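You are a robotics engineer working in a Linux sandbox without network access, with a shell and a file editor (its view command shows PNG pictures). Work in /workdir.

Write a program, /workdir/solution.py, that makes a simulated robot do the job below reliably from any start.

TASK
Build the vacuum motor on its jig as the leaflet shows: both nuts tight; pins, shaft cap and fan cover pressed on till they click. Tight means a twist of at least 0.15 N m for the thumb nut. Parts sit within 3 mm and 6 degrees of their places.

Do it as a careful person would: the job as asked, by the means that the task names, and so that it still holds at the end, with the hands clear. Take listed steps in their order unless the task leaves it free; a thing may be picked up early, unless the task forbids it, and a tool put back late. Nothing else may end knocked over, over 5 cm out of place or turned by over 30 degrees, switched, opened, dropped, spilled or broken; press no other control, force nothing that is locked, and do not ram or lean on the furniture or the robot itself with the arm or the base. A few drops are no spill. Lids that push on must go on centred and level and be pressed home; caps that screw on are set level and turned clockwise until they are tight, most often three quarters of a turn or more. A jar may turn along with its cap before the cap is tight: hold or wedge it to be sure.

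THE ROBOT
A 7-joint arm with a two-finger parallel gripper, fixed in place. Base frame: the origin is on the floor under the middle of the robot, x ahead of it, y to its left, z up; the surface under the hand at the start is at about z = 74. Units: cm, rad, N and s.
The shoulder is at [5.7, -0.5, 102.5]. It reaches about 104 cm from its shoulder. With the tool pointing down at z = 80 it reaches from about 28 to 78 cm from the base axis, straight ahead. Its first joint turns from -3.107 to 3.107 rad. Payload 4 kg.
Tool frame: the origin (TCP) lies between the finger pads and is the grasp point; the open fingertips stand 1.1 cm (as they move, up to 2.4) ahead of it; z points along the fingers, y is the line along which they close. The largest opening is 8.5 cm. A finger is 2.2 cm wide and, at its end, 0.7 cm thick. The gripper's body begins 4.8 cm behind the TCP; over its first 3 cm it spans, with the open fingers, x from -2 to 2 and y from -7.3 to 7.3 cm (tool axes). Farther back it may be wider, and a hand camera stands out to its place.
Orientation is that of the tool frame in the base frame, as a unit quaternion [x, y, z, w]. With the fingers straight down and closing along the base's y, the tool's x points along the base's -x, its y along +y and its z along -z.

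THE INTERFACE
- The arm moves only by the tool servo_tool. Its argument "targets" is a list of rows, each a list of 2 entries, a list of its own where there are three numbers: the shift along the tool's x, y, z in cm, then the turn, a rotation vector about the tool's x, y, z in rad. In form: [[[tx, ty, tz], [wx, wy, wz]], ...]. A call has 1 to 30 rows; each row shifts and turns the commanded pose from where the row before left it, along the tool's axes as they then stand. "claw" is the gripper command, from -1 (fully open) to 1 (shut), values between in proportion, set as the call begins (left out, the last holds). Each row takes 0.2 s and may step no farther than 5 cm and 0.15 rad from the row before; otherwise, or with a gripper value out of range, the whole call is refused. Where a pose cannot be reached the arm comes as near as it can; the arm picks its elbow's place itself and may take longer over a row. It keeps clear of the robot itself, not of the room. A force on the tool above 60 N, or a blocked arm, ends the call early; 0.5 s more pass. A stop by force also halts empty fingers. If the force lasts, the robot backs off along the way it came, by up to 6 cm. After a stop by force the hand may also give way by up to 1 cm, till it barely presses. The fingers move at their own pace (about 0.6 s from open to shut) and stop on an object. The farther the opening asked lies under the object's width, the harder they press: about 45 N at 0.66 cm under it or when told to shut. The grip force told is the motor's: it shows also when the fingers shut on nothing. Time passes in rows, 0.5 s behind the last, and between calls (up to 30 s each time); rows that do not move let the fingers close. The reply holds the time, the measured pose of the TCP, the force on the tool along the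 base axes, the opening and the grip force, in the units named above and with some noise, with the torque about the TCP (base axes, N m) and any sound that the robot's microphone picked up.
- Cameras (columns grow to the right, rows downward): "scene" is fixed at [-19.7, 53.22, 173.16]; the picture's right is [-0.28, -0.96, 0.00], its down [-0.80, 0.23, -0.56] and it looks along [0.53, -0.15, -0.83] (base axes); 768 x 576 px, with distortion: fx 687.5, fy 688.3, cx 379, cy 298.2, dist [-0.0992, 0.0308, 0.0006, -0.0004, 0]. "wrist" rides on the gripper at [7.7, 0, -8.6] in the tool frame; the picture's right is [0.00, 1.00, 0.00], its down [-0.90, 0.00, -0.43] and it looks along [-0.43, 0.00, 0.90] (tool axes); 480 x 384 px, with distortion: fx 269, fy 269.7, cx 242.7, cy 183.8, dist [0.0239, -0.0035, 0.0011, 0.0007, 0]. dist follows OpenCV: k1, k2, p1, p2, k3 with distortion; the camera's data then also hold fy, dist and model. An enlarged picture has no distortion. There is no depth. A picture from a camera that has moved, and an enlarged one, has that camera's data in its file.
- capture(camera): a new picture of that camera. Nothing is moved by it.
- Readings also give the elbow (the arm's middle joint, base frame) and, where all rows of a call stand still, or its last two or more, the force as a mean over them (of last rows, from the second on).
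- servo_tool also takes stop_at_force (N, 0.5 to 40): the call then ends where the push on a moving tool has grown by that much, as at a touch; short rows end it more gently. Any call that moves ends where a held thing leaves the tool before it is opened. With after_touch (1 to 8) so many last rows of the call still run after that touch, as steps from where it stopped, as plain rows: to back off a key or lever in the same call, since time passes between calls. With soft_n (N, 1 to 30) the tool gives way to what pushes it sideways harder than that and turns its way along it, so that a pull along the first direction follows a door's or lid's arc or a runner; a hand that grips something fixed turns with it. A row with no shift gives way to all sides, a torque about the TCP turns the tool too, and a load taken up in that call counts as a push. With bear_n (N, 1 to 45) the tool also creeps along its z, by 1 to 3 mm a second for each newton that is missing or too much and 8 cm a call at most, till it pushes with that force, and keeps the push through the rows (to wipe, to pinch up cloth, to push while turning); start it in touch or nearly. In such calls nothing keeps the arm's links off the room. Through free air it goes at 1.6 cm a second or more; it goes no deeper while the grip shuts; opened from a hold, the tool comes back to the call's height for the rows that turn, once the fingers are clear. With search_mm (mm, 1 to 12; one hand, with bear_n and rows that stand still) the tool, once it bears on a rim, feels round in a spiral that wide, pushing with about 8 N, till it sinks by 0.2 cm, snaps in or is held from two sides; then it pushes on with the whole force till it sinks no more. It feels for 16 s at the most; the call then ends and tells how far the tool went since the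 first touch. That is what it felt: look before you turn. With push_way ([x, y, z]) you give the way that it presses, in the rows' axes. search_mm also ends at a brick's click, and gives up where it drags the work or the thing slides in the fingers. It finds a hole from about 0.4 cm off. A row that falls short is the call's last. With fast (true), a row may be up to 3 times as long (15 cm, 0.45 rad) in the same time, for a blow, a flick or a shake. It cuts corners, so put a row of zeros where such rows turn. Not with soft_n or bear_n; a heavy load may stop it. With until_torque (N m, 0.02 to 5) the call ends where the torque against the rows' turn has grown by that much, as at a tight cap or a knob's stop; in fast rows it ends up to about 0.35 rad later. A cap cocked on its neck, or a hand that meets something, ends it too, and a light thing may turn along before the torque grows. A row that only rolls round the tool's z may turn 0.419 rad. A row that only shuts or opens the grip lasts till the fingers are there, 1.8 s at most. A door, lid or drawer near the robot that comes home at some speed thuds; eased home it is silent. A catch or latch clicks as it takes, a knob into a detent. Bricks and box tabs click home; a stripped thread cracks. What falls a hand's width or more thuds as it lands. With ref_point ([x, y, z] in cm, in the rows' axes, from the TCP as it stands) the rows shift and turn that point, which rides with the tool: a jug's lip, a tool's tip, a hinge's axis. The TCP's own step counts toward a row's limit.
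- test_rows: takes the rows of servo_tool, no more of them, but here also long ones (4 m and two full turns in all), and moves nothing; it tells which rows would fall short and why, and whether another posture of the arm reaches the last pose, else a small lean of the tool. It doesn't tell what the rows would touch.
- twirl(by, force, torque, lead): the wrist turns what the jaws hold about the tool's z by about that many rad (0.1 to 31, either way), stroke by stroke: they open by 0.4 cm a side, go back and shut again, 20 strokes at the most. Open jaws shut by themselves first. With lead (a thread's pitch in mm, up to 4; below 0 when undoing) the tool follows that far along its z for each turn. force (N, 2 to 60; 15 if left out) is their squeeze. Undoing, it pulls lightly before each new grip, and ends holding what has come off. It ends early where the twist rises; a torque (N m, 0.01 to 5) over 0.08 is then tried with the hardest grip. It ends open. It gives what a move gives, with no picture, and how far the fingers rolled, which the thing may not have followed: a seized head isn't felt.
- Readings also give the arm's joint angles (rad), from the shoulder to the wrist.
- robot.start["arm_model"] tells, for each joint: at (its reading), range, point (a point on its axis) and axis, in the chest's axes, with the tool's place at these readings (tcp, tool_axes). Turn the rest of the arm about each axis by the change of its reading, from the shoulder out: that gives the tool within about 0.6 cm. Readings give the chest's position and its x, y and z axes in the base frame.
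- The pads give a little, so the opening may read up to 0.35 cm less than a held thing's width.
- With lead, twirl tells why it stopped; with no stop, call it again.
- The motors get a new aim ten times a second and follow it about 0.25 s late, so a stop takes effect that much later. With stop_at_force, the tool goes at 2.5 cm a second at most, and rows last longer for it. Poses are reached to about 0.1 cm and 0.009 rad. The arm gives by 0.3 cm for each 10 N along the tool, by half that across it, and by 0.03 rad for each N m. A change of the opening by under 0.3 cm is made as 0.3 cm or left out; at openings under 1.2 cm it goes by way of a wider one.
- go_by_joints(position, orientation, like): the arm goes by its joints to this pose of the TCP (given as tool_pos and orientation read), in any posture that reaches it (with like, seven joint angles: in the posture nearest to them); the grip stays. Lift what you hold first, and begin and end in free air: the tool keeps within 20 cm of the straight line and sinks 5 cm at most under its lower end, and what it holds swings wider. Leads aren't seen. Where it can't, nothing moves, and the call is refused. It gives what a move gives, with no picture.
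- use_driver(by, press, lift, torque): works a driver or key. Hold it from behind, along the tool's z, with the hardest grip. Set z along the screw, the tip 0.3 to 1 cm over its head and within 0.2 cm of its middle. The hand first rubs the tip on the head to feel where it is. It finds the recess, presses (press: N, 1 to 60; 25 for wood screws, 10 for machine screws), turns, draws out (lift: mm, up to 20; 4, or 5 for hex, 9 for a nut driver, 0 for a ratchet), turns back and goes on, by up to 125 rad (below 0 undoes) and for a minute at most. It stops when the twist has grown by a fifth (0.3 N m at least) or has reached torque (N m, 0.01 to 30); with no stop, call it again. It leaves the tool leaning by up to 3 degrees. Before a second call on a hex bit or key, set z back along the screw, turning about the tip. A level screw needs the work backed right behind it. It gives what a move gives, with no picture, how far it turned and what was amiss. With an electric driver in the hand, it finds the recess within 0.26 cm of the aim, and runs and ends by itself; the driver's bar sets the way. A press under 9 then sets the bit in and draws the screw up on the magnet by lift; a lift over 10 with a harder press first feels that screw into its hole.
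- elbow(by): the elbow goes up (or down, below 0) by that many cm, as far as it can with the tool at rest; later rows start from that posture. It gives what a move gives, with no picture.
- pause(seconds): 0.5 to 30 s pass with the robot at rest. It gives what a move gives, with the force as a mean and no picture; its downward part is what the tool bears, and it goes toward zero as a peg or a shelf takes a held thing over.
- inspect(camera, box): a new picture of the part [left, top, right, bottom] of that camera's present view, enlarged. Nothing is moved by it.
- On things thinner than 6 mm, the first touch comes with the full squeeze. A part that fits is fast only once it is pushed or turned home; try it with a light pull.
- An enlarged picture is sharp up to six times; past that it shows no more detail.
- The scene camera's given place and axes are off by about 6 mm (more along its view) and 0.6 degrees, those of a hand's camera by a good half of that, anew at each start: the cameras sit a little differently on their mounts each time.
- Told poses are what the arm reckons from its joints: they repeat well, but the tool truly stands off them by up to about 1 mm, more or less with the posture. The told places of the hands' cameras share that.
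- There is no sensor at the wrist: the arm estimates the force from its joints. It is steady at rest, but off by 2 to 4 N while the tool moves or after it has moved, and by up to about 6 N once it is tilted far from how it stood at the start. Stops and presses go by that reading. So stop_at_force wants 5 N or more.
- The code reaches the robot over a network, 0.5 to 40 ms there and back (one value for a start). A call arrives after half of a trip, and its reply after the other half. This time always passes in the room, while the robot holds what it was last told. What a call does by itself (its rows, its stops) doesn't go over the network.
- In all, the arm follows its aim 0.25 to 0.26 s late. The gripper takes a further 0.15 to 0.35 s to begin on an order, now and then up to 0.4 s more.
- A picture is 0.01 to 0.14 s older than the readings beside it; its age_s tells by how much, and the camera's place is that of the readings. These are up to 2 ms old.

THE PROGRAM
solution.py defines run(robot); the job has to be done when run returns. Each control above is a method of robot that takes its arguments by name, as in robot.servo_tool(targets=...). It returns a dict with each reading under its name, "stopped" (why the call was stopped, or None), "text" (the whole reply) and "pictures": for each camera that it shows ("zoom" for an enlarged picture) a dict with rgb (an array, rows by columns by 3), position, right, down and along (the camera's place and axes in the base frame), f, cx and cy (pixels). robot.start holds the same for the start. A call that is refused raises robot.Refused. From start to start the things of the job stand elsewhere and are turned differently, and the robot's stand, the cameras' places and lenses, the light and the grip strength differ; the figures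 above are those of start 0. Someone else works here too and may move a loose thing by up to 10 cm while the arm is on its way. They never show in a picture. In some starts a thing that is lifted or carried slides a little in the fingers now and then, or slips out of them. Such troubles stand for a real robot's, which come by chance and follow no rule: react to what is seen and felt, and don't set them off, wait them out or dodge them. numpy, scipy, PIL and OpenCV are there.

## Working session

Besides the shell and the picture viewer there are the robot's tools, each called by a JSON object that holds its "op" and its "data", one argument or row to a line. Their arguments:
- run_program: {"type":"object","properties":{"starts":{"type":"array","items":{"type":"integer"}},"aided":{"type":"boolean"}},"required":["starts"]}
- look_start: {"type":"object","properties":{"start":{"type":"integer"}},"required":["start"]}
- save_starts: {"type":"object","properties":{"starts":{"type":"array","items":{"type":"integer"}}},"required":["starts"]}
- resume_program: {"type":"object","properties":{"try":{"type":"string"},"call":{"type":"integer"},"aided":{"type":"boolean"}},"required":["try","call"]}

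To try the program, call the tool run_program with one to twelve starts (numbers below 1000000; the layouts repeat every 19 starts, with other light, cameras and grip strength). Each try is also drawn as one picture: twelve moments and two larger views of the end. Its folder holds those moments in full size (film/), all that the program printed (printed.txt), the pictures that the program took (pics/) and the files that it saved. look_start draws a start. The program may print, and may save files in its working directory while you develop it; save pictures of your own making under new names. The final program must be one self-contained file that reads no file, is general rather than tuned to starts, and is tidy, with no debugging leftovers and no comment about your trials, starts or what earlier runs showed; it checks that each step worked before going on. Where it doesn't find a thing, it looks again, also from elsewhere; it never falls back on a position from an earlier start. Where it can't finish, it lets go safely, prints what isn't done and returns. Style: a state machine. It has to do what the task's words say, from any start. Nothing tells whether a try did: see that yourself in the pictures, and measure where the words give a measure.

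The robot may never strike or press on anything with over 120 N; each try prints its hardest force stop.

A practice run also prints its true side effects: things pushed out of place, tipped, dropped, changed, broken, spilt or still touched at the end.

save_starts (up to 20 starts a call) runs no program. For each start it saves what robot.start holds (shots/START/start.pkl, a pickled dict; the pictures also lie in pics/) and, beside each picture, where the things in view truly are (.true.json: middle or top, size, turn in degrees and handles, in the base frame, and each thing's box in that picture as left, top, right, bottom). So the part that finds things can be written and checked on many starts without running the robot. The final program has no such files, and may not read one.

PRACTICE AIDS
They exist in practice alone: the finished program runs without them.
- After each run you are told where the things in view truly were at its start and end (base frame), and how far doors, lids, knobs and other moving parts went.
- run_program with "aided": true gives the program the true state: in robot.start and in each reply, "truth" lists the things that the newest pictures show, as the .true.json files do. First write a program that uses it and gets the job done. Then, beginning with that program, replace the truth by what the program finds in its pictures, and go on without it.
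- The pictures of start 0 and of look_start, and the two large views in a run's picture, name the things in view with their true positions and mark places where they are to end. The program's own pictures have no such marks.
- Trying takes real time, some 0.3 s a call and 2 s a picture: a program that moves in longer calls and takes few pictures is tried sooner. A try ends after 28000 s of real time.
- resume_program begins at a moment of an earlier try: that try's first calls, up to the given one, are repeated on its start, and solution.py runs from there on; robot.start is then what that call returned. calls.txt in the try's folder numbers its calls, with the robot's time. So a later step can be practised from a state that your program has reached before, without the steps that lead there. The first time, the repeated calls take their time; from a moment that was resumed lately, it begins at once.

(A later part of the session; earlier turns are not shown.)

View /tmp/v/f.png

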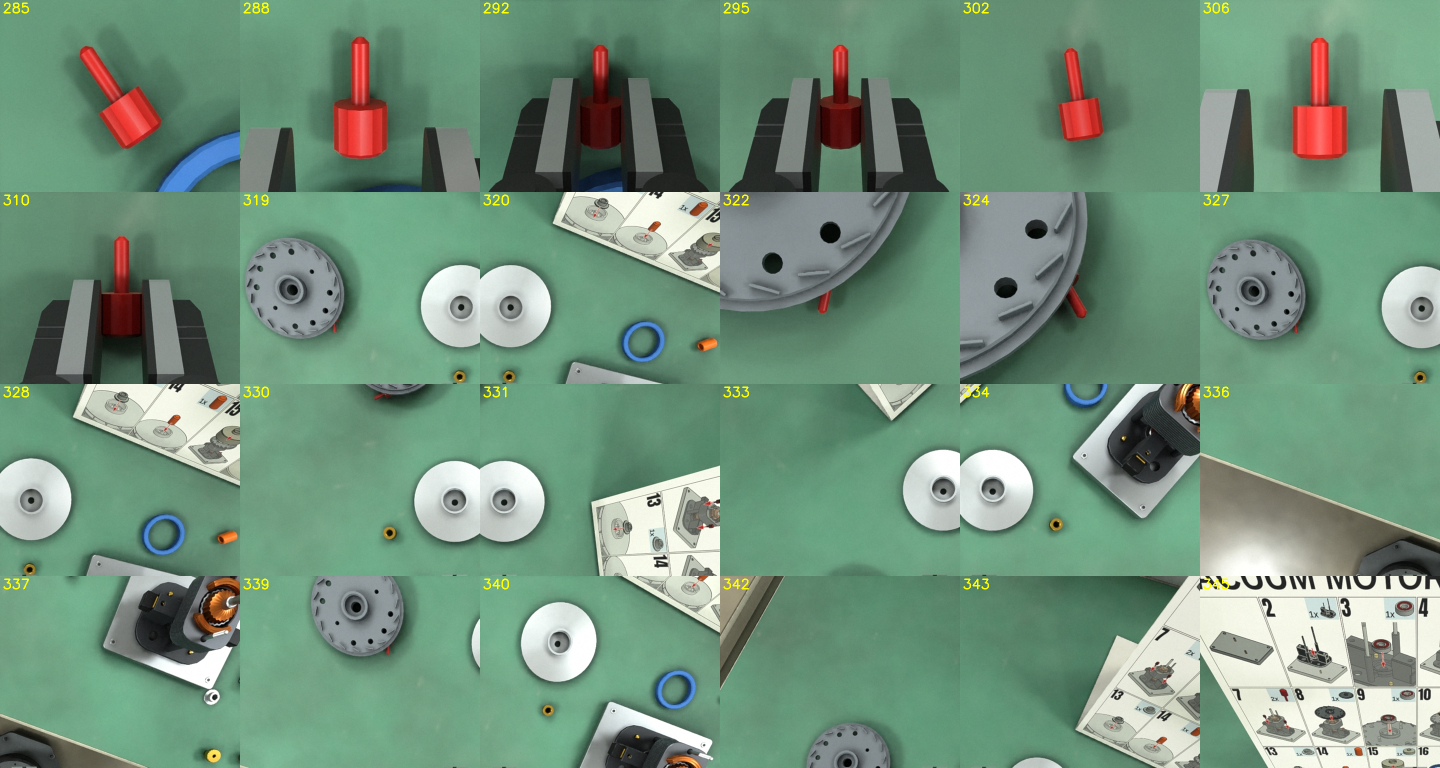

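View /workdir/runs/060_start152/film.png

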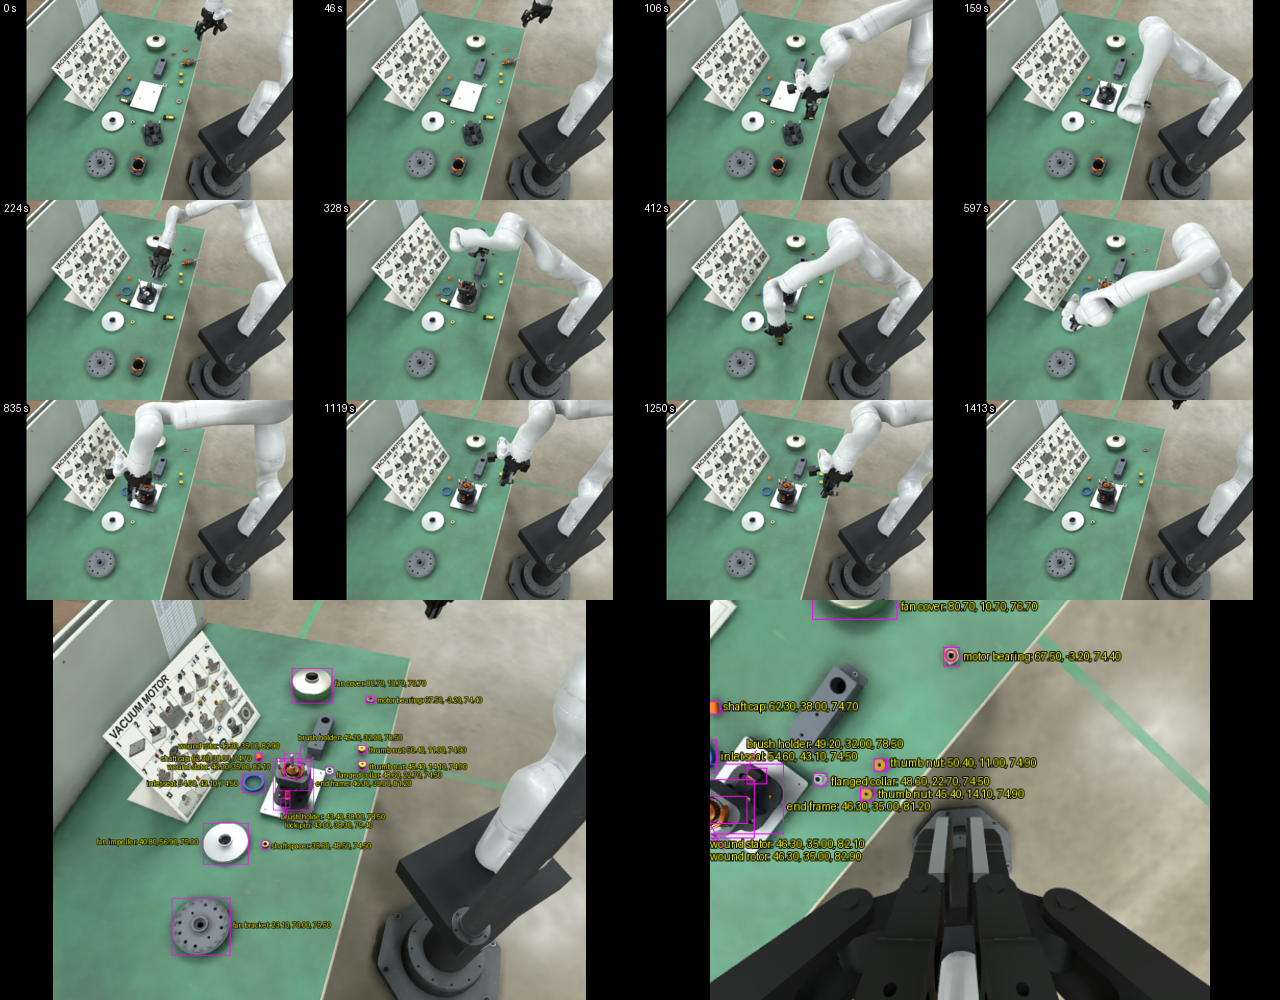

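```bash
cd /workdir/dev; cat m9_plan.py
```

```text
from m8_bench import *


# ---------------------------------------------------------------- how each part can be held

class Grip:
    """A way to hold a part. The pads close along y of frame and touch the patch that xs and zs span in it.

    lowest: how far down the upright part the fingertips may reach where it is built in; None for a grip that only
    serves to move it. flat: the pads meet faces that lie one way only, not a cylinder round the part's axis.
    hub: the part is wider farther down, so that lowest holds wherever it is put.
    play: how far the part may hang askew between the pads.
    """

    def __init__(self, width, xs, zs, lowest=None, frame=UPRIGHT, flat=False, hub=False, play=0.01):
        self.width, self.lowest, self.frame, self.flat, self.hub = width, lowest, frame, flat, hub
        self.play = np.array([0, 0, 0, play, 0, 0])
        self.patch = np.array([(x, 0, z) for x in np.unique(np.linspace(*xs, 5)) for z in np.linspace(*zs, 7)])


ENDWISE, CROSSWISE = spin(X, np.pi / 2), spin(Z, np.pi / 2)
GRIPS = {
    FRAME: [Grip(2.08, (3.3, 5.4), (1.8, 4.1), 1.0, flat=True, hub=True)],
    BEARING: [Grip(2.47, (0, 0), (0.05, 0.75), 0.05)],
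    STATOR: [Grip(5.8, (-1.5, 1.5), (1.3, 3.7), 1.0, CROSSWISE, flat=True),
             Grip(6.45, (0, 0), (3.85, 4.55), flat=True)],
    ROTOR: [Grip(0.8, (0, 0), (11.8, 13.7), 11.0), Grip(3.96, (0, 0), (4.7, 7.4), 3.7)],
    HOLDER: [Grip(2.0, (1.3, 2.3), (0.1, 1.3), 1.05, flat=True), Grip(1.4, (-1.2, -0.4), (0.1, 1.3), flat=True),
             Grip(1.4, (-2.6, -1.8), (0.1, 1.3), flat=True),
             Grip(5.8, (-0.5, 0.5), (0.3, 1.1), None, shift(-0.5) @ CROSSWISE, flat=True)],
    PIN: [Grip(1.17, (0, 0), (1.7, 2.55), 1.62), Grip(1.17, (0, 0), (1.6, 2.55), 0.85),
          Grip(2.6, (0, 0), (-0.1, 0.1), None, shift(z=1.3) @ ENDWISE)],
    BRACKET: [Grip(3.54, (0, 0), (2.2, 2.9), 2.25, hub=True)],
    NUT: [Grip(2.14, (0, 0), (0.9, 1.6), 1.1)],
    SPACER: [Grip(1.7, (0, 0), (0.1, 0.9), 0.2)],
    IMPELLER: [Grip(3.56, (0, 0), (1.2, 2.05), 1.2, hub=True)],
    COLLAR: [Grip(1.48, (0, 0), (0.3, 0.85), 0.45, hub=True), Grip(2.38, (0, 0), (0.0, 0.17))],
    CAP: [Grip(1.4, (0, 0), (0.8, 1.8), 0.7), Grip(2.0, (-0.4, 0.4), (-0.4, 0.4), None, shift(z=1.0) @ ENDWISE)],
    COVER: [Grip(4.34, (0, 0), (4.5, 5.4), 4.45, hub=True)],
    SEAL: [Grip(0.92, (0, 0), (0.1, 0.9), 0.5, shift(y=2.42), play=0.08)],
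}


class Target:
    """Where a part is to go next. goals are pairs of a pose and its cost; way is the side from which the part comes,
    in its own axes. entry: how far from the goal it meets what takes it, 0 on the mat. release: how far from the goal
    the fingers let it go. caught: from how near the goal it stays where it is if they let it go early.
    step: the leaflet's step, if the part is built in there. gap: how far the goals lie over the mat."""

    def __init__(self, goals, grips, way=Z, entry=0.0, release=0.0, caught=0.0, step=None, gap=0.0):
        self.goals, self.grips, self.way, self.step, self.gap = goals, grips, way, step, gap
        self.entry, self.release, self.caught = entry, release, caught


class Grasp:
    """A grip with the tool's pose on the part; the fingers come to it by spare wider than the part."""

    def __init__(self, grip, tool, cost, spare=1.0):
        self.grip, self.tool, self.cost = grip, tool, cost
        self.opening = min(grip.width + spare, WIDEST)
        self.let_go = max(grip.width + 0.5, 1.3)


class Move:
    """A part's way from where it lies to one of a target's goals."""

    def __init__(self, thing, grasp, target, goal, cost):
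        self.thing, self.grasp, self.target, self.goal, self.cost = thing, grasp, target, goal, cost
        self.origin, self.sighted = thing.pose, np.eye(4)


def turns_of(period, step=np.pi / 12):
    """The turns about z by multiples of the period, or in small steps all round where there is none."""
    return [spin(Z, angle) for angle in np.arange(0, 2 * np.pi - 0.01, period or step)]


def pad_seats(grip, frame, axes, limits, cramped):
    """Where the TCP goes so that the pads bear best on the patch, and how well they do (0 to 1); with cramped, the
    best for each of several shifts to the side.

    Each limit is a direction and the least level along it that the fingertips may reach."""
    patch, tip = carry(frame, grip.patch), tip_of(grip.width)
    middle = patch.mean(0)
    flat = (patch - middle) @ axes
    x, depth = (grid.ravel() for grid in np.meshgrid(np.arange(-1.5, 1.51, 0.05), np.arange(-0.4, 2.0, 0.05)))
    offsets = np.column_stack([x, np.zeros_like(x), tip - depth])
    corners = np.vstack([tip_corners(grip.width), tip_corners(min(grip.width + 1.0, WIDEST))])
    allowed = np.ones(len(x), bool)
    for way, least in limits:
        allowed &= middle @ way + (corners @ axes.T @ way).min() - offsets @ axes.T @ way >= least
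    x, depth, offsets = x[allowed], depth[allowed], offsets[allowed]
    within = np.minimum(PAD - np.abs(x[:, None] + flat[:, 0]), depth[:, None] - flat[:, 2])
    bite = np.sqrt(np.clip(within / 0.6, 0, 1)).mean(1)
    merit = bite - 0.02 * np.abs(x) - 0.01 * depth
    for aim in (-1.0, -0.75, -0.5, 0.0, 0.5, 0.75, 1.0) if cramped else (None,):
        if len(merit):
            best = np.argmax(merit - np.abs(x - aim) * 10 if cramped else merit)
            if bite[best] > 0.12:
                yield middle - axes @ offsets[best], bite[best]


def awkwardness(tool):
    """A cost for the hand's tilt and for a strained posture; endless where the arm can't be there."""
    tilt = np.arccos(np.clip(-tool[2, 2], -1, 1))
    if tilt > 1.35:
        return np.inf
    joints = joints_for(tool)
    strain = 0.08 * joints[6] ** 2 + 0.5 * max(0.4 - joints[5], 0) + 2 * max(joints[3] - 2.1, joints[5] - 1.45, 0)
    return tilt ** 2 + strain if slack(joints) >= 0 else np.inf


def grip_axes(thing, target, cramped):
    """The grips of the target, each with its frame on the thing, the hand's axes and a cost; with cramped, the pitch
    of a nearly upright hand goes in finer steps."""
    axis = thing.pose[:3, :3] @ target.way
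    for grip in target.grips:
        rolls = (0.0, -0.25, 0.25) if grip.flat and not target.entry else (0.0,)
        for own_turn in turns_of(thing.kind.period * grip.flat):
            frame = thing.pose @ own_turn @ grip.frame
            slope = abs(frame[2, 1])
            pitches = range(0, 360, 5 if cramped else 15) if slope < 0.55 else ()
            for roll, pitch, flip in product(rolls, pitches, (0.0, np.pi) if grip.flat else (0.0,)):
                axes = frame[:3, :3] @ turn(Y * np.radians(pitch)) @ turn(Z * flip) @ turn(X * roll)
                if -axes[2, 2] > (0.94 if pitch % 15 else 0.22) and axes[:, 2] @ axis < 0.01:
                    yield grip, frame, axes, 12 * abs(roll) + 1.5 * slope + 0.5 * (grip.lowest is None)


def grasps_of(thing, target, cramped=False):
    """All the ways to take the thing where it lies that also let it be put at the target; with cramped, also those
    that hold it off the pads' middle or come to it with less to spare."""
    floor, axis = thing.skin[:, 2].min(), thing.pose[:3, :3] @ target.way
    for grip, frame, axes, cost in grip_axes(thing, target, cramped):
        lowest = grip.lowest if target.entry or grip.hub else (thing.kind.skin @ target.way).min() + 0.1 - target.gap
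        limits = [(Z, floor + 0.08), (axis, thing.pose[:3, 3] @ axis + lowest)]
        for place, bite in pad_seats(grip, frame, axes, limits, cramped):
            for spare in (1.0, 0.5) if cramped else (1.0,):
                yield Grasp(grip, inverse(thing.pose) @ pose(place, axes), cost + 0.8 * (1 - bite) + 1 - spare, spare)


class Planner:
    """Weighs the ways to move one thing among the others."""

    def __init__(self, bench, thing, others):
        self.bench, self.thing, self.others, self.known = bench, thing, others, {}

    def strain(self, tool):
        """A cost for the arm's posture, and for a pose at which something has gone wrong before."""
        key = tuple(np.round(tool[:3].ravel(), 1) + 0.0)
            self.known[key] = awkwardness(tool) + sum(0.4 + 1.5 * (np.abs(old - tool)[:3, :3].max() < 0.45)
                                                      for old in self.bench.shunned if apart(old, tool) < 3)

    def crowding(self, tool, grip, opening, steps, things):
        """A cost for coming near things at that pose and on the way to it."""
        key = (grip, opening, len(things), *np.round(tool[:3].ravel(), 1) + 0.0)
            gap = clearance(tool, grip.width, self.others, self.bench.floor, 0.4)
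            for step in steps:
                if gap > 0.06:
                    gap = min(gap, clearance(pose(step) @ tool, opening, things, self.bench.floor, 0.4))
            self.known[key] = 3 * (0.4 - gap) if gap > 0.06 else np.inf

    def taking(self, grasp):
        return self.crowding(self.thing.pose @ grasp.tool, grasp.grip, grasp.opening, [0 * Z, 1.5 * Z, 4 * Z],
                             self.others + [self.thing])

    def putting(self, grasp, target, goal):
        back = goal[:3, :3] @ target.way * (target.entry - target.release + 1.0)
        return self.crowding(goal @ pose(target.way * target.release) @ grasp.tool, grasp.grip, grasp.let_go,
                             [0 * Z, back / 2, back, 4 * Z], self.others)

    def best(self, target, held=None, cramped=False):
        """The best move to the target, or None; held is the grasp where the fingers have the thing already.

        The costs are added up stage by stage, always for the choice that is cheapest so far."""
        least = min((cost for _, cost in target.goals), default=np.inf)
        short, queue, tickets = pose(target.way * target.release), [], counter()

        def offer(cost, stage, grasp, goal=None):
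            if np.isfinite(cost):
                heappush(queue, (cost, next(tickets), stage, grasp, goal))

        if held:
            offer(least, "goals", held)
        for grasp in () if held else grasps_of(self.thing, target, cramped):
            offer(least + grasp.cost + self.strain(self.thing.pose @ grasp.tool), "taking", grasp)
        while queue:
            cost, _, stage, grasp, goal = heappop(queue)
            if stage == "taking":
                offer(cost + self.taking(grasp), "goals", grasp)
            elif stage == "goals":
                for goal, more in target.goals:
                    offer(cost - least + more + self.strain(goal @ short @ grasp.tool), "putting", grasp, goal)
            elif stage == "putting":
                offer(cost + self.putting(grasp, target, goal), "done", grasp, goal)
            else:
                return Move(self.thing, grasp, target, goal, cost)
        return None

    def hardship(self, cramped=False):
        """The cost of the easiest way to pick the thing up."""
        thing, least = self.thing, np.inf
        grasps = grasps_of(thing, Target([], GRIPS[thing.kind], thing.pose[2, :3]), cramped)
        costs = [(grasp.cost + self.strain(thing.pose @ grasp.tool), grasp) for grasp in grasps]
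        for cost, grasp in sorted(costs, key=lambda pair: pair[0]):
            if cost < least:
                least = min(least, cost + self.taking(grasp))
        return least

    def stuck(self):
        return np.isinf(self.hardship()) and np.isinf(self.hardship(cramped=True))

    def halt(self, target, spots=4):
        """The best move of the thing, as it lies, to a free place from which it can go on to the target, or None;
        and the cost of going on from there."""
        thing, known = self.thing, {}
        if self.stuck():
            return None, np.inf

        def onward(goal):
            axis = goal[:3, 2] if thing.kind.period == 0 else goal[:3, :2].ravel()
            key = (*np.round(carry(goal, thing.kind.middle)), *np.round(axis, 1) + 0.0)
            if key not in known:
                move = Planner(self.bench, Thing(thing.kind, goal), self.others).best(target)
                known[key] = move.cost if move else np.inf
            return known[key]

        rest = at_rest(thing, self.bench.floor)
        settles = rest[2, :3] @ thing.pose[2, :3] > 0.8 or thing.kind in (ROTOR, PIN)
        halt = on_the_mat(self.bench, thing, rest if settles else thing.pose, spots=spots)
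        halt.goals = [(goal, cost + 2 * min(onward(goal), 8.0)) for goal, cost in halt.goals]
        move = self.best(halt) or self.best(halt, cramped=True)
        return move, onward(move.goal) if move else np.inf


def free_spots(bench, thing, most):
    """Places on the mat, handy to the arm and with room round them, other than where the thing lies."""
    cells = CELLS[::3, ::3].reshape(-1, 3)
    reach = np.linalg.norm((cells - SHOULDER)[:, :2], axis=1)
    size = np.linalg.norm((thing.skin - thing.middle)[:, :2], axis=1).max()
    edge = ndimage.distance_transform_edt(bench.table)[::3, ::3].ravel() * MAP_CELL - size
    usable = (reach > 40) & (reach < 70) & (edge > 3) & (np.linalg.norm(cells - thing.middle, axis=1) > 5)
    usable &= np.abs(heading((cells - SHOULDER).T)) < FARTHEST_LEFT
    cells, reach, room = cells[usable], reach[usable], edge[usable]
    for other in bench.things(but=thing):
        room = np.minimum(room, np.min([other.distance(cells + Z * z) for z in (0.5, 1.7, 5.0)], axis=0) - size)
    costs = (0.25 * np.maximum(6 - room, 0) + ((reach - 54) / 16) ** 2
             + 0.1 * np.maximum(20 + size - np.linalg.norm(cells - bench.jig.middle, axis=1), 0)
             + np.linalg.norm(cells - thing.middle, axis=1) / 100)
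    spots = []
    for k in np.argsort(costs):
        if room[k] > 1.2 and all(np.linalg.norm(cells[k] - spot) > 6 for spot, _ in spots):
            spots.append((np.append(cells[k, :2], bench.floor), costs[k]))
        if len(spots) == most:
            break
    return spots


def on_the_mat(bench, thing, rest, gap=0.0, spots=4):
    """The target of putting the thing down somewhere free, to lie as in the pose rest; a gap under it leaves the
    fingertips room."""
    rest = shift(z=gap) @ thing.kind.settled(pose(axes=rest[:3, :3]))
    goals = [(pose(spot) @ yaw @ rest, cost) for spot, cost in free_spots(bench, thing, spots)
             for yaw in turns_of(0.0, np.pi / 6)]
    return Target(goals, GRIPS[thing.kind], rest[2, :3], gap=gap)
```

```bash
cd /workdir/dev; sed -n 1,177p m5_finder.py; sed -n 203,238p m5_finder.py
```

```text
from m4_vision import *


# ---------------------------------------------------------------- finding things

class Likeness:
    """What a thing looks like from above in one of its rests: spots of each colour, spots beside it, and edges."""

    def __init__(self, kind, rest):
        self.kind, self.rest = kind, rest
        self.cell = np.clip(kind.radius / 22, 0.07, 0.3)
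        span = np.arange(-kind.radius - 1, kind.radius + 1, self.cell)
        heights = np.arange(carry(rest, kind.skin)[:, 2].max() + 0.005, 0, -0.07)
        grid = np.stack(np.meshgrid(span, span, heights, indexing="ij"), -1)
        own = carry(inverse(rest), grid)
        shapes = kind.paint + kind.solids
        within = np.stack([shape.distance(own) <= 0.03 for shape in shapes], -1)
        covered, first = within.any((2, 3)), within.any(3).argmax(2)
        rows, columns = np.indices(first.shape)
        tops = grid[rows, columns, first]
        names = np.array([shape.colour or "" for shape in shapes])[within[rows, columns, first].argmax(2)]
        self.spots = {}
        for name in sorted(set(names[covered]) - {""}):
            depth = ndimage.distance_transform_edt(covered & (names == name))
            if depth.max() * self.cell >= 0.2:
                self.spots[name] = thinned(tops[depth >= min(0.6 * depth.max(), 0.5 / self.cell)], 20)
        gap, nearest = ndimage.distance_transform_edt(~covered, return_indices=True)
        beside = np.dstack([tops[..., :2], tops[nearest[0], nearest[1], 2] * 0.7])
        self.beside = thinned(beside[np.abs(gap * self.cell - 0.6) < self.cell], 24)
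        eye = np.array([0.01, 0.0, 500.0])
        edges = kind.outline(carry(inverse(rest), eye))
        edges = thinned(edges[in_sight(carry(rest, edges[:, :3]), eye, [Thing(kind, rest)])], 60)
        self.edges = placed(rest, edges)
        self.edges = self.edges[np.abs(self.edges[:, 5]) < 0.7]
        self.pace = np.clip(kind.radius / 9, 0.2, 0.7)
        self.period = kind.period if abs(rest[2, 2]) > 0.99 else 2 * np.pi
        count = int(self.period * min(kind.radius / self.pace / 1.6, 5))
        self.yaws = np.linspace(0, self.period, max(count, 1), endpoint=False)

    def colouring(self, picture, places, beside=True):
        """How well the picture's colours suit the thing at each of the places (poses of the floor under it)."""
        def share(name, spots):
            points = np.einsum("kij,nj->kni", places[:, :3, :3], spots) + places[:, None, :3, 3]
            return picture.read(picture.colours[name], picture.project(points), 0.6).mean(1)

        shares = [share(name, spots) + 0.05 for name, spots in self.spots.items()]
        standing_free = ramp(share("mat", self.beside), 0.1, 0.6) if beside else 1
        return np.prod(shares, axis=0) ** (1 / len(shares)) * standing_free

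    def scan(self, picture, floor, shelf):
        """The likeliest places in one picture, with their scores: on the mat, or on top of the thing shelf."""
        rays = (np.array([(0, 0), (1, 0), (0, 1), (1, 1)]) * picture.size - picture.centre) / picture.f
        rays = np.column_stack([rays, np.ones(4)]) @ picture.eye[:3, :3].T
        seen = picture.eye[:3, 3] + rays * ((floor - picture.eye[2, 3]) / np.minimum(rays[:, 2], -0.4))[:, None]
        seen, beside = (shelf.skin, False) if shelf else (seen, True)
        xs, ys = (np.arange(seen[:, k].min(), seen[:, k].max(), self.pace) for k in (0, 1))
        grid = np.stack(np.meshgrid(xs, ys, [floor]), -1).reshape(-1, 3)
        grid = grid[picture.inside(picture.project(grid + Z * self.edges[:, 2].mean()), 6)]
        grid = grid[shelf.distance(grid) < 0.1] if shelf else grid
        for name, spots in self.spots.items():
            grid = grid[self.has_near(picture, name, grid, spots)]
        if not len(grid):
            return []
        best = []
        for yaw in self.yaws:
            places = np.tile(spin(Z, yaw), (len(grid), 1, 1))
            places[:, :3, 3] = grid
            scores = self.colouring(picture, places, beside)
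            places, scores = places[scores > 0.25], scores[scores > 0.25]
            if len(places):
                points = carry(spin(Z, yaw), self.edges[:, :3]) + places[:, None, :3, 3]
                normals = picture.normals(points[len(points) // 2], carry(spin(Z, yaw), self.edges[:, 3:]))
                blur = 0.5 * self.pace * picture.scale(grid.mean(0))
                pixels = picture.project(points)
                shown = np.maximum(picture.inside(pixels).mean(1), 0.4)
                scores = scores * picture.agreement(pixels, normals, blur).mean(1) / shown ** 0.6
                best += [(scores[k], places[k]) for k in np.argsort(-scores)[:25] if scores[k] > 0.06]
        return best

    def has_near(self, picture, name, grid, spots):
        """Whether that colour shows near enough to each grid point for the thing to be there."""
        nearest = np.linalg.norm(spots[:, :2], axis=1).min()
        size = 2 * int(nearest * picture.scale(grid.mean(0)) + 2) + 1 if len(grid) else 1
        layer = cv2.dilate(picture.colours[name].astype(np.float32), np.ones((min(size, 201),) * 2, np.uint8))
        return picture.read(layer, picture.project(grid + Z * spots[:, 2].mean())) > 0.3


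def thinned(rows, count):
    return rows[np.unique(np.linspace(0, len(rows) - 1, count).astype(int))] if len(rows) else rows


@lru_cache(None)
def likeness_of(kind, index):
    return Likeness(kind, kind.rests[index])


def sightings(kind, pictures, floor, others=(), rests=(0,), shelf=None, most=10):
    """Where the pictures seem to show a thing of that kind, best first, as pairs of a score and a thing."""
    guesses = [(score, place, likeness_of(kind, index)) for index in rests for picture in pictures
               for score, place in likeness_of(kind, index).scan(picture, floor, shelf)]
    tried, found = [], []
    for _, place, likeness in sorted(guesses, key=lambda guess: -guess[0]):
        thing = Thing(kind, place @ likeness.rest)
        if len(tried) == most:
            break
        turns = [abs(wrap(heading(place[:3, 0]) - heading(old[:3, 0]), likeness.period or 0.1))
                 for old, same in tried if same is likeness and apart(place, old) < 0.5 * kind.radius]
        if len(turns) > 1 or (turns and turns[0] < 0.4):
            continue
        if any(overlap(thing, other) for other in others):
            continue
        tried.append((place, likeness))
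        shots = best_shots(thing, pictures)
        yaw = 0.15 * (len(likeness.yaws) > 1)
        thing.pose, borne = fit(thing, shots, (0.4, 0.4, 0.03, 0, 0, yaw), others)
        under = (thing.pose @ inverse(likeness.rest))[None]
        colouring = max(likeness.colouring(shot, under, not shelf)[0] for shot in shots)
        found.append((borne * colouring * exposure(thing, shots, others), thing))
    return sorted(found, key=lambda pair: -pair[0])


def exposure(thing, pictures, others):
    """1 for a thing in plain sight, down to 0 for one that the others hide so far that a few edges of theirs would pass
    for it."""
    points = thinned(thing.skin, 40)
    return ramp(np.mean([in_sight(points, picture.eye[:3, 3], others).mean() for picture in pictures]), 0.35, 0.7)


def overlap(one, other):
    """Whether two things would stand in each other, so that one of them can't be there."""
    if np.linalg.norm(one.middle - other.middle) > one.kind.radius + other.kind.radius:
        return False
    small, large = sorted((one, other), key=lambda thing: thing.kind.radius)
    nested = np.linalg.norm(one.middle - other.middle) < 1.0 and (large.kind is not JIG or small.kind is JIG)
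    return nested or np.mean(large.distance(small.skin) < 0.05) > 0.3


def best_shots(thing, pictures):
    """The one or two pictures that show the most of the thing, and from most nearly above."""
    def merit(picture):
        way = picture.eye[:3, 3] - thing.middle
        return picture.inside(picture.project(thing.skin)).mean() + 0.3 * unit(way)[2]

    ranked = sorted(pictures, key=merit, reverse=True)
    return [picture for picture in ranked[:2] if merit(picture) > merit(ranked[0]) - 0.15]


# ---------------------------------------------------------------- finding a thing that has tumbled

TUMBLE_PACE = 0.24
VIVID = (BEARING, PIN, NUT, SPACER, CAP, SEAL)


def attitudes(kind):
    """All the ways in which a thing of that kind may be turned, a small angle apart."""
    tilts = np.arccos(np.linspace(1, -1, int(4 * np.pi / TUMBLE_PACE ** 2)))
    rolls = np.linspace(0, kind.period, 1 + int(kind.period / TUMBLE_PACE), endpoint=False)
    return [spin(Z, 2.4 * k) @ spin(Y, tilt) @ spin(Z, roll)
            for k, tilt in enumerate(tilts[tilts <= kind.most_tilt]) for roll in rolls]


@lru_cache(1000)
def edges_from(kind, way):
    """Some of the edges that a thing shows from that direction in its own axes, measured from its middle."""
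    eye = kind.middle + 30 * unit(way)
    edges = kind.outline(eye)
    edges = edges[np.abs(edges[:, 3:] @ unit(way)) < 0.9]
    return placed(pose(-kind.middle), thinned(edges[in_sight(edges[:, :3], eye, [Thing(kind, UPRIGHT)])], 48))


def tint_of(kind, picture):
    """How much each pixel is of one of the kind's own colours."""
    names = {shape.colour for shape in kind.solids + kind.paint} - {None, "dark", "hole"}
    names = names & {"red", "blue", "warm"} or names
    return np.max([picture.colours[name] for name in names], axis=0).astype(np.float32)


def hunt(kind, pictures, point, reach, others, floor):
    """Looks round the point for a thing that may lie anyhow and on anything, in pictures from several sides.
    Gives its likeliest pose and the share of its edges that the pictures bear out."""
    pace, guesses = np.clip(kind.radius / 8, 0.2, 0.7), []
    spots = thinned(spots_for(kind, pictures, point, reach, pace, others, floor), 25000)
    views = [(picture, picture.inside(picture.project(spots))) for picture in pictures]
    counts = np.maximum(sum(inside for _, inside in views), min(len(pictures), 2))
    for axes in attitudes(kind) if len(spots) else ():
        scores = np.zeros(len(spots))
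        above = spots[:, 2] + carry(axes, kind.skin - kind.middle)[:, 2].min() > floor - 1.5 * pace
        for picture, inside in views:
            way = tuple(np.round(5 * unit((picture.eye[:3, 3] - point) @ axes[:3, :3])))
            edges, chosen = placed(axes, edges_from(kind, way)), inside & above
            if len(edges) and chosen.any():
                scores[chosen] += picture.agreement(picture.project(spots[chosen, None] + edges[:, :3]),
                                                    picture.normals(point + edges[:, :3], edges[:, 3:]),
                                                    0.5 * pace * picture.scale(point)).sum(1) / max(len(edges), 30)
        best = np.argmax(scores / counts)
        guesses.append((scores[best] / counts[best], pose(spots[best]) @ axes @ pose(-kind.middle)))
    found = [(UPRIGHT, 0.0)]
    for _, place in sorted(guesses, key=lambda guess: -guess[0])[:24]:
        for spread in ([pace] * 3 + [0.15] * 3, [0.1] * 3 + [0.04] * 3):
            place, borne = coloured_fit(Thing(kind, place), pictures, spread, others)
        skin = carry(place, kind.skin)
        if skin[:, 2].min() > floor - 0.3 and all(np.mean(other.distance(skin) < -0.3) < 0.3 for other in others):
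            found.append((place, borne * exposure(Thing(kind, place), pictures, others)))
    return max(found, key=lambda pair: pair[1])


def at_rest(thing, floor):
    """The nearest pose in which the thing lies on the floor in one of its rests."""
    kind, up = thing.kind, thing.pose[2, :3]
    rolls = np.arange(0, 2 * np.pi, kind.period or 0.02)
    ups = [(rest @ spin(Z, roll))[2, :3] for rest in kind.rests for roll in rolls]
    axes = thing.pose[:3, :3] @ between(max(ups, key=up.dot), up)
    return shift(*thing.middle[:2], floor) @ kind.settled(pose(axes=axes))
```

```bash
cd /workdir/dev; grep -n -A9 -E "^(HOLDER|BRACKET|IMPELLER|PIN|STAND|JIG|COVER|LEAFLET) = " m3_parts.py | cut -c1-150 | head -120; for s in 115 117; do grep -E "^SAY|^FOUND|^HUNT" ../runs/050_start$s/log.txt | grep -v ": done" | cut -c1-140 | uniq | sed -n 2,14p; echo; done
```

```text
89:JIG = Kind(
90-    "jig",
91-    [Box((-9, 9), (-6.5, 6.5), (0, PLATE_TOP), "pale", 0.6)]
92-    + [Round(0.28, PLATE_TOP, 2.7, at=s * JIG_PIN) for s in SIDES],
93-    [rectangle((-8.98, 8.98), (-6.48, 6.48), 1.44, 1.0)] + [circle(0.2, PLATE_TOP, at, 12) for at in SCREWS],
94-    barrels=(1, 2), period=np.pi)
95-
96:STAND = Kind(
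97-    "stand",
98-    [Box((-7, 7), (-2.2, 2.2), (0, 3.15), "dim", 0.3), Box((-8, 8), (-2.2, 2.2), (0, 0.3), None, 0.3)],
99-    [rectangle((-7, 7), (-2.19, 2.19), 3.15, 0.4), circle(1.25, 3.13, SOCKET, 40),
100-     *[circle(0.22, 3.05, at, 14) for at in PIN_RESTS], *[circle(0.32, 3.15, at, 14) for at in PIN_RESTS]],
101-    paint=[hole(1.2, 3.15, SOCKET)], period=2 * np.pi)
102-
103:LEAFLET = Kind(
104-    "leaflet",
105-    [Box((-21.1, 21.1), (0, 30), (-0.2, 0), "pale")],
106-    [rectangle((-21.1, 21.1), (0, 30), 0)] + [line((-20, y, 0), (20, y, 0)) for y in (0.8, 9.5, 18.3, 27.0)],
107-    period=2 * np.pi)
108-LEAFLET_TILT = spin(X, np.radians(60))
109-
110-FRAME = Kind(
111-    "end frame",
112-    [Round(0.24, 5.2, 11.6, at=s * ROD) for s in SIDES] + [Round(0.5, 0.6, 5.2, at=s * ROD) for s in SIDES]
--
152:HOLDER = Kind(
153-    "brush holder",
154-    [Box((-2.7, 0.93), (-0.7, 0.7), (0, 1.4), "warm"), Box((0.93, 2.39), (-1, 1), (0, 1.37), "dark", 0.15),
155-     Box((-3.41, -2.7), (-0.5, 0.5), (0.2, 1.2), "dim")],
156-    [rectangle((-2.7, 0.935), (-0.7, 0.7), 1.41, 0.1), rectangle((0.935, 2.39), (-0.995, 0.995), 1.37, 0.2),
157-     rectangle((-3.41, -2.7), (-0.5, 0.5), 1.2, 0.1), circle(0.267, 1.38)],
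158-    paint=[hole(0.3, 1.4)], period=2 * np.pi, most_tilt=EITHER_WAY_UP,
159-    underside=[rectangle((-2.7, 0.935), (-0.7, 0.7), 0, 0.1), rectangle((0.935, 2.39), (-0.995, 0.995), 0, 0.2)])
160-
161:PIN = Kind(
162-    "lock pin",
163-    [Round(0.585, 1.5, 2.59, "red"), Round(0.197, 0.15, 1.5, "red"), Round(0.05, 0, 0.15, "red", top_radius=0.197)],
164-    [circle(0.585, 1.5), circle(0.585, 2.52), circle(0.52, 2.59), circle(0.08, 0, count=8)],
165-    barrels=(0, 1), rests=(LYING, INVERTED))
166-
167:BRACKET = Kind(
168-    "fan bracket",
169-    [Round(6.39, 1.59, 1.78, "dim"), Round(5.91, 1.78, 2.08, "dim", bore=0.69),
170-     Round(1.77, 2.08, 2.94, "dim", bore=1.32), Box((-2.9, 2.9), (-4.2, 4.2), (0, 1.59), None, 1.7)],
171-    [circle(6.395, 1.78), circle(1.773, 2.95), circle(1.322, 2.9), circle(0.69, 2.3),
172-     both_ways([circle(0.272, 2.09, ROD, 14)] + [circle(0.371, 2.09, at, 12) for at in VENTS])],
173-    paint=[hole(0.65, 2.3)] + [Round(0.37, 2.0, 2.1, "hole", at=s * at) for s in SIDES for at in VENTS],
174-    period=np.pi, most_tilt=1.2)
175-
176-NUT = Kind(
--
189:IMPELLER = Kind(
190-    "impeller",
191-    [Round(5.49, 0, 1.0, "pale", bore=1.53), Round(1.78, 1.0, 2.11, bore=1.53), Round(1.53, 0, 0.25, bore=0.42)],
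192-    [circle(5.49, 1.01), circle(1.533, 2.11, count=40), circle(1.78, 2.11), circle(0.42, 0.22)],
193-    paint=[hole(0.42, 0.25)], most_tilt=1.2)
194-
195-COLLAR = Kind(
196-    "collar",
197-    [Round(0.74, 0.17, 0.87, "pale", bore=0.42), Round(1.19, 0, 0.17, "pale", bore=0.42)],
198-    [circle(1.194, 0.16, count=32), circle(0.428, 0.86), circle(0.73, 0.86)],
--
208:COVER = Kind(
209-    "fan cover",
210-    [Round(6.29, 0, 3.5, bore=2.0), Round(6.13, 3.5, 3.8, bore=2.0),
211-     Round(6.1, 3.8, 4.25, "pale", bore=2.0, top_radius=2.3), Round(2.17, 4.2, 5.47, bore=1.98)],
212-    [circle(6.135, 3.83), circle(1.985, 5.5, count=48)],
213-    paint=[hole(1.6, 5.0)], most_tilt=1.2)
214-
215-SEAL = Kind(
216-    "inlet seal",
217-    [Round(2.89, 0.05, 0.92, "blue", bore=2.24)],
SAY INJECTED drop of stator at [29.54, 47.41, 94.39]
SAY stator: the stator left the fingers
FOUND [('stator', [25.8, 48.9, 76.3], np.float64(1.0))] missing [] cpu 0.9
HUNT f0179_043 stator 2.0 borne 0.60 [26.061 48.733 74.005] yaw -68.1 tilt 1.9 cpu 5
SAY INJECTED drop of lock pin at [66.1, 8.28, 82.68]
SAY first lock pin: the lock pin left the fingers
FOUND [('lock pin', [74.1, 11.4, 74.6], np.float64(0.0))] missing [] cpu 0.5
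HUNT f0326_129 lock pin 2.0 borne 0.64 [75.284 10.863 74.599] yaw 26.6 tilt 92.3 cpu 4
SAY INJECTED drop of thumb nut at [56.6, 33.05, 95.99]
SAY first thumb nut: the thumb nut left the fingers
FOUND [('thumb nut', [60.2, 35.2, 75.0], np.float64(0.5))] missing [] cpu 1.4
HUNT f0596_246 thumb nut 2.0 borne 0.68 [60.214 35.768 75.589] yaw 143.6 tilt 178.7 cpu 5
SAY first thumb nut: there is no way to move the thumb nut

SAY end frame: the fingers did not get the lock pin
SAY rotor: the rotor doesn't show under the fingers
SAY INJECTED drop of brush holder at [48.86, 23.62, 79.51]
SAY first brush holder: the brush holder left the fingers
HUNT f0299_115 brush holder 2.0 borne 0.86 [47.686 25.132 73.917] yaw -43.9 tilt 4.9 cpu 11
SAY INJECTED drop of lock pin at [56.89, 43.21, 94.12]
SAY second lock pin: the lock pin left the fingers
FOUND [('lock pin', [63.7, 44.5, 75.3], np.float64(-1.0))] missing [] cpu 1.9
HUNT f0439_181 lock pin 2.0 borne 0.57 [65.743 44.662 74.587] yaw -80.9 tilt 90.0 cpu 5
SAY second lock pin: there is no way to move the lock pin
FOUND [('lock pin', [63.3, 45.2, 74.6], np.float64(-0.0))] missing [] cpu 1.5
HUNT f0451_188 lock pin 2.0 borne 0.62 [65.743 44.641 74.869] yaw 26.7 tilt 97.8 cpu 5
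SAY second lock pin: there is no way to move the lock pin
```

```bash
cd /workdir; ls dev; wc -l dev/m*.py solution.py
```

```text
__pycache__
_e.py
_t.py
_t2.py
benches
build.py
cal2.py
calib0.py
col.py
col2.py
dbg.py
delta0.npy
dry.py
dry2.py
ed.py
fake.py
final_047.py
final_049.py
final_051.py
final_058.py
final_059.py
leaf.py
lg.sh
look.py
m1_geometry.py
m2_shapes.py
m3_parts.py
m4_vision.py
m5_finder.py
m6_hand.py
m7_arm.py
m8_bench.py
m9_plan.py
ma_build.py
mb_job.py
meas.py
meas2.py
meas3.py
meas4.py
mkb.py
mont.py
old_m9.py
old_ma.py
old_vision.py
pp.py
py
sm.py
sv.py
t1.py
tf.py
tf2.py
th.py
tl.py
top.py
tp.py
tp2.py
tp3.py
use.sh
util.py
x0.py
x1.py
   101 dev/m1_geometry.py
   101 dev/m2_shapes.py
   219 dev/m3_parts.py
   248 dev/m4_vision.py
   238 dev/m5_finder.py
   141 dev/m6_hand.py
   145 dev/m7_arm.py
   252 dev/m8_bench.py
   267 dev/m9_plan.py
   320 dev/ma_build.py
   437 dev/mb_job.py
    37 dev/meas.py
    61 dev/meas2.py
    24 dev/meas3.py
    20 dev/meas4.py
     7 dev/mkb.py
    12 dev/mont.py
  2459 solution.py
  5089 total
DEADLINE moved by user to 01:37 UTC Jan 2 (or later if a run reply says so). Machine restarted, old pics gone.
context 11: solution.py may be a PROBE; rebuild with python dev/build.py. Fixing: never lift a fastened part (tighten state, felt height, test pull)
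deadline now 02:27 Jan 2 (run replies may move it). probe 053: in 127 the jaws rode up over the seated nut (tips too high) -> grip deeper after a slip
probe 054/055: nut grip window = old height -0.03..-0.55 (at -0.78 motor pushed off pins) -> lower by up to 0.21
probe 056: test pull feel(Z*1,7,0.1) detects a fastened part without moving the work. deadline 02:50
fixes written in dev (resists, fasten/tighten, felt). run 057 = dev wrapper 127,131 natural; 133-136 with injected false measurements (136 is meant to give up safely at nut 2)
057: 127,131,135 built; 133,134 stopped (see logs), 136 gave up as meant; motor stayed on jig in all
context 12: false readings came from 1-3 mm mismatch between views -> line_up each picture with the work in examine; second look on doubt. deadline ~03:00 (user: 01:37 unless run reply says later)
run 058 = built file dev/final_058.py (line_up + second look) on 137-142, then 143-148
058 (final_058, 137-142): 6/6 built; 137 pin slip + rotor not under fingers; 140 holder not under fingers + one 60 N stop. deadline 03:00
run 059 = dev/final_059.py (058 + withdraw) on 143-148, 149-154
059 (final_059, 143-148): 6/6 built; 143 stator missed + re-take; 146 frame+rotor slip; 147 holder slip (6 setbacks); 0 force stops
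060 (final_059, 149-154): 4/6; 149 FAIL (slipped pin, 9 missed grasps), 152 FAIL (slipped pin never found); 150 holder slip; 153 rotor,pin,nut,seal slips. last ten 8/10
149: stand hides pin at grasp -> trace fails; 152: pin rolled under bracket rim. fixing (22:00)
```

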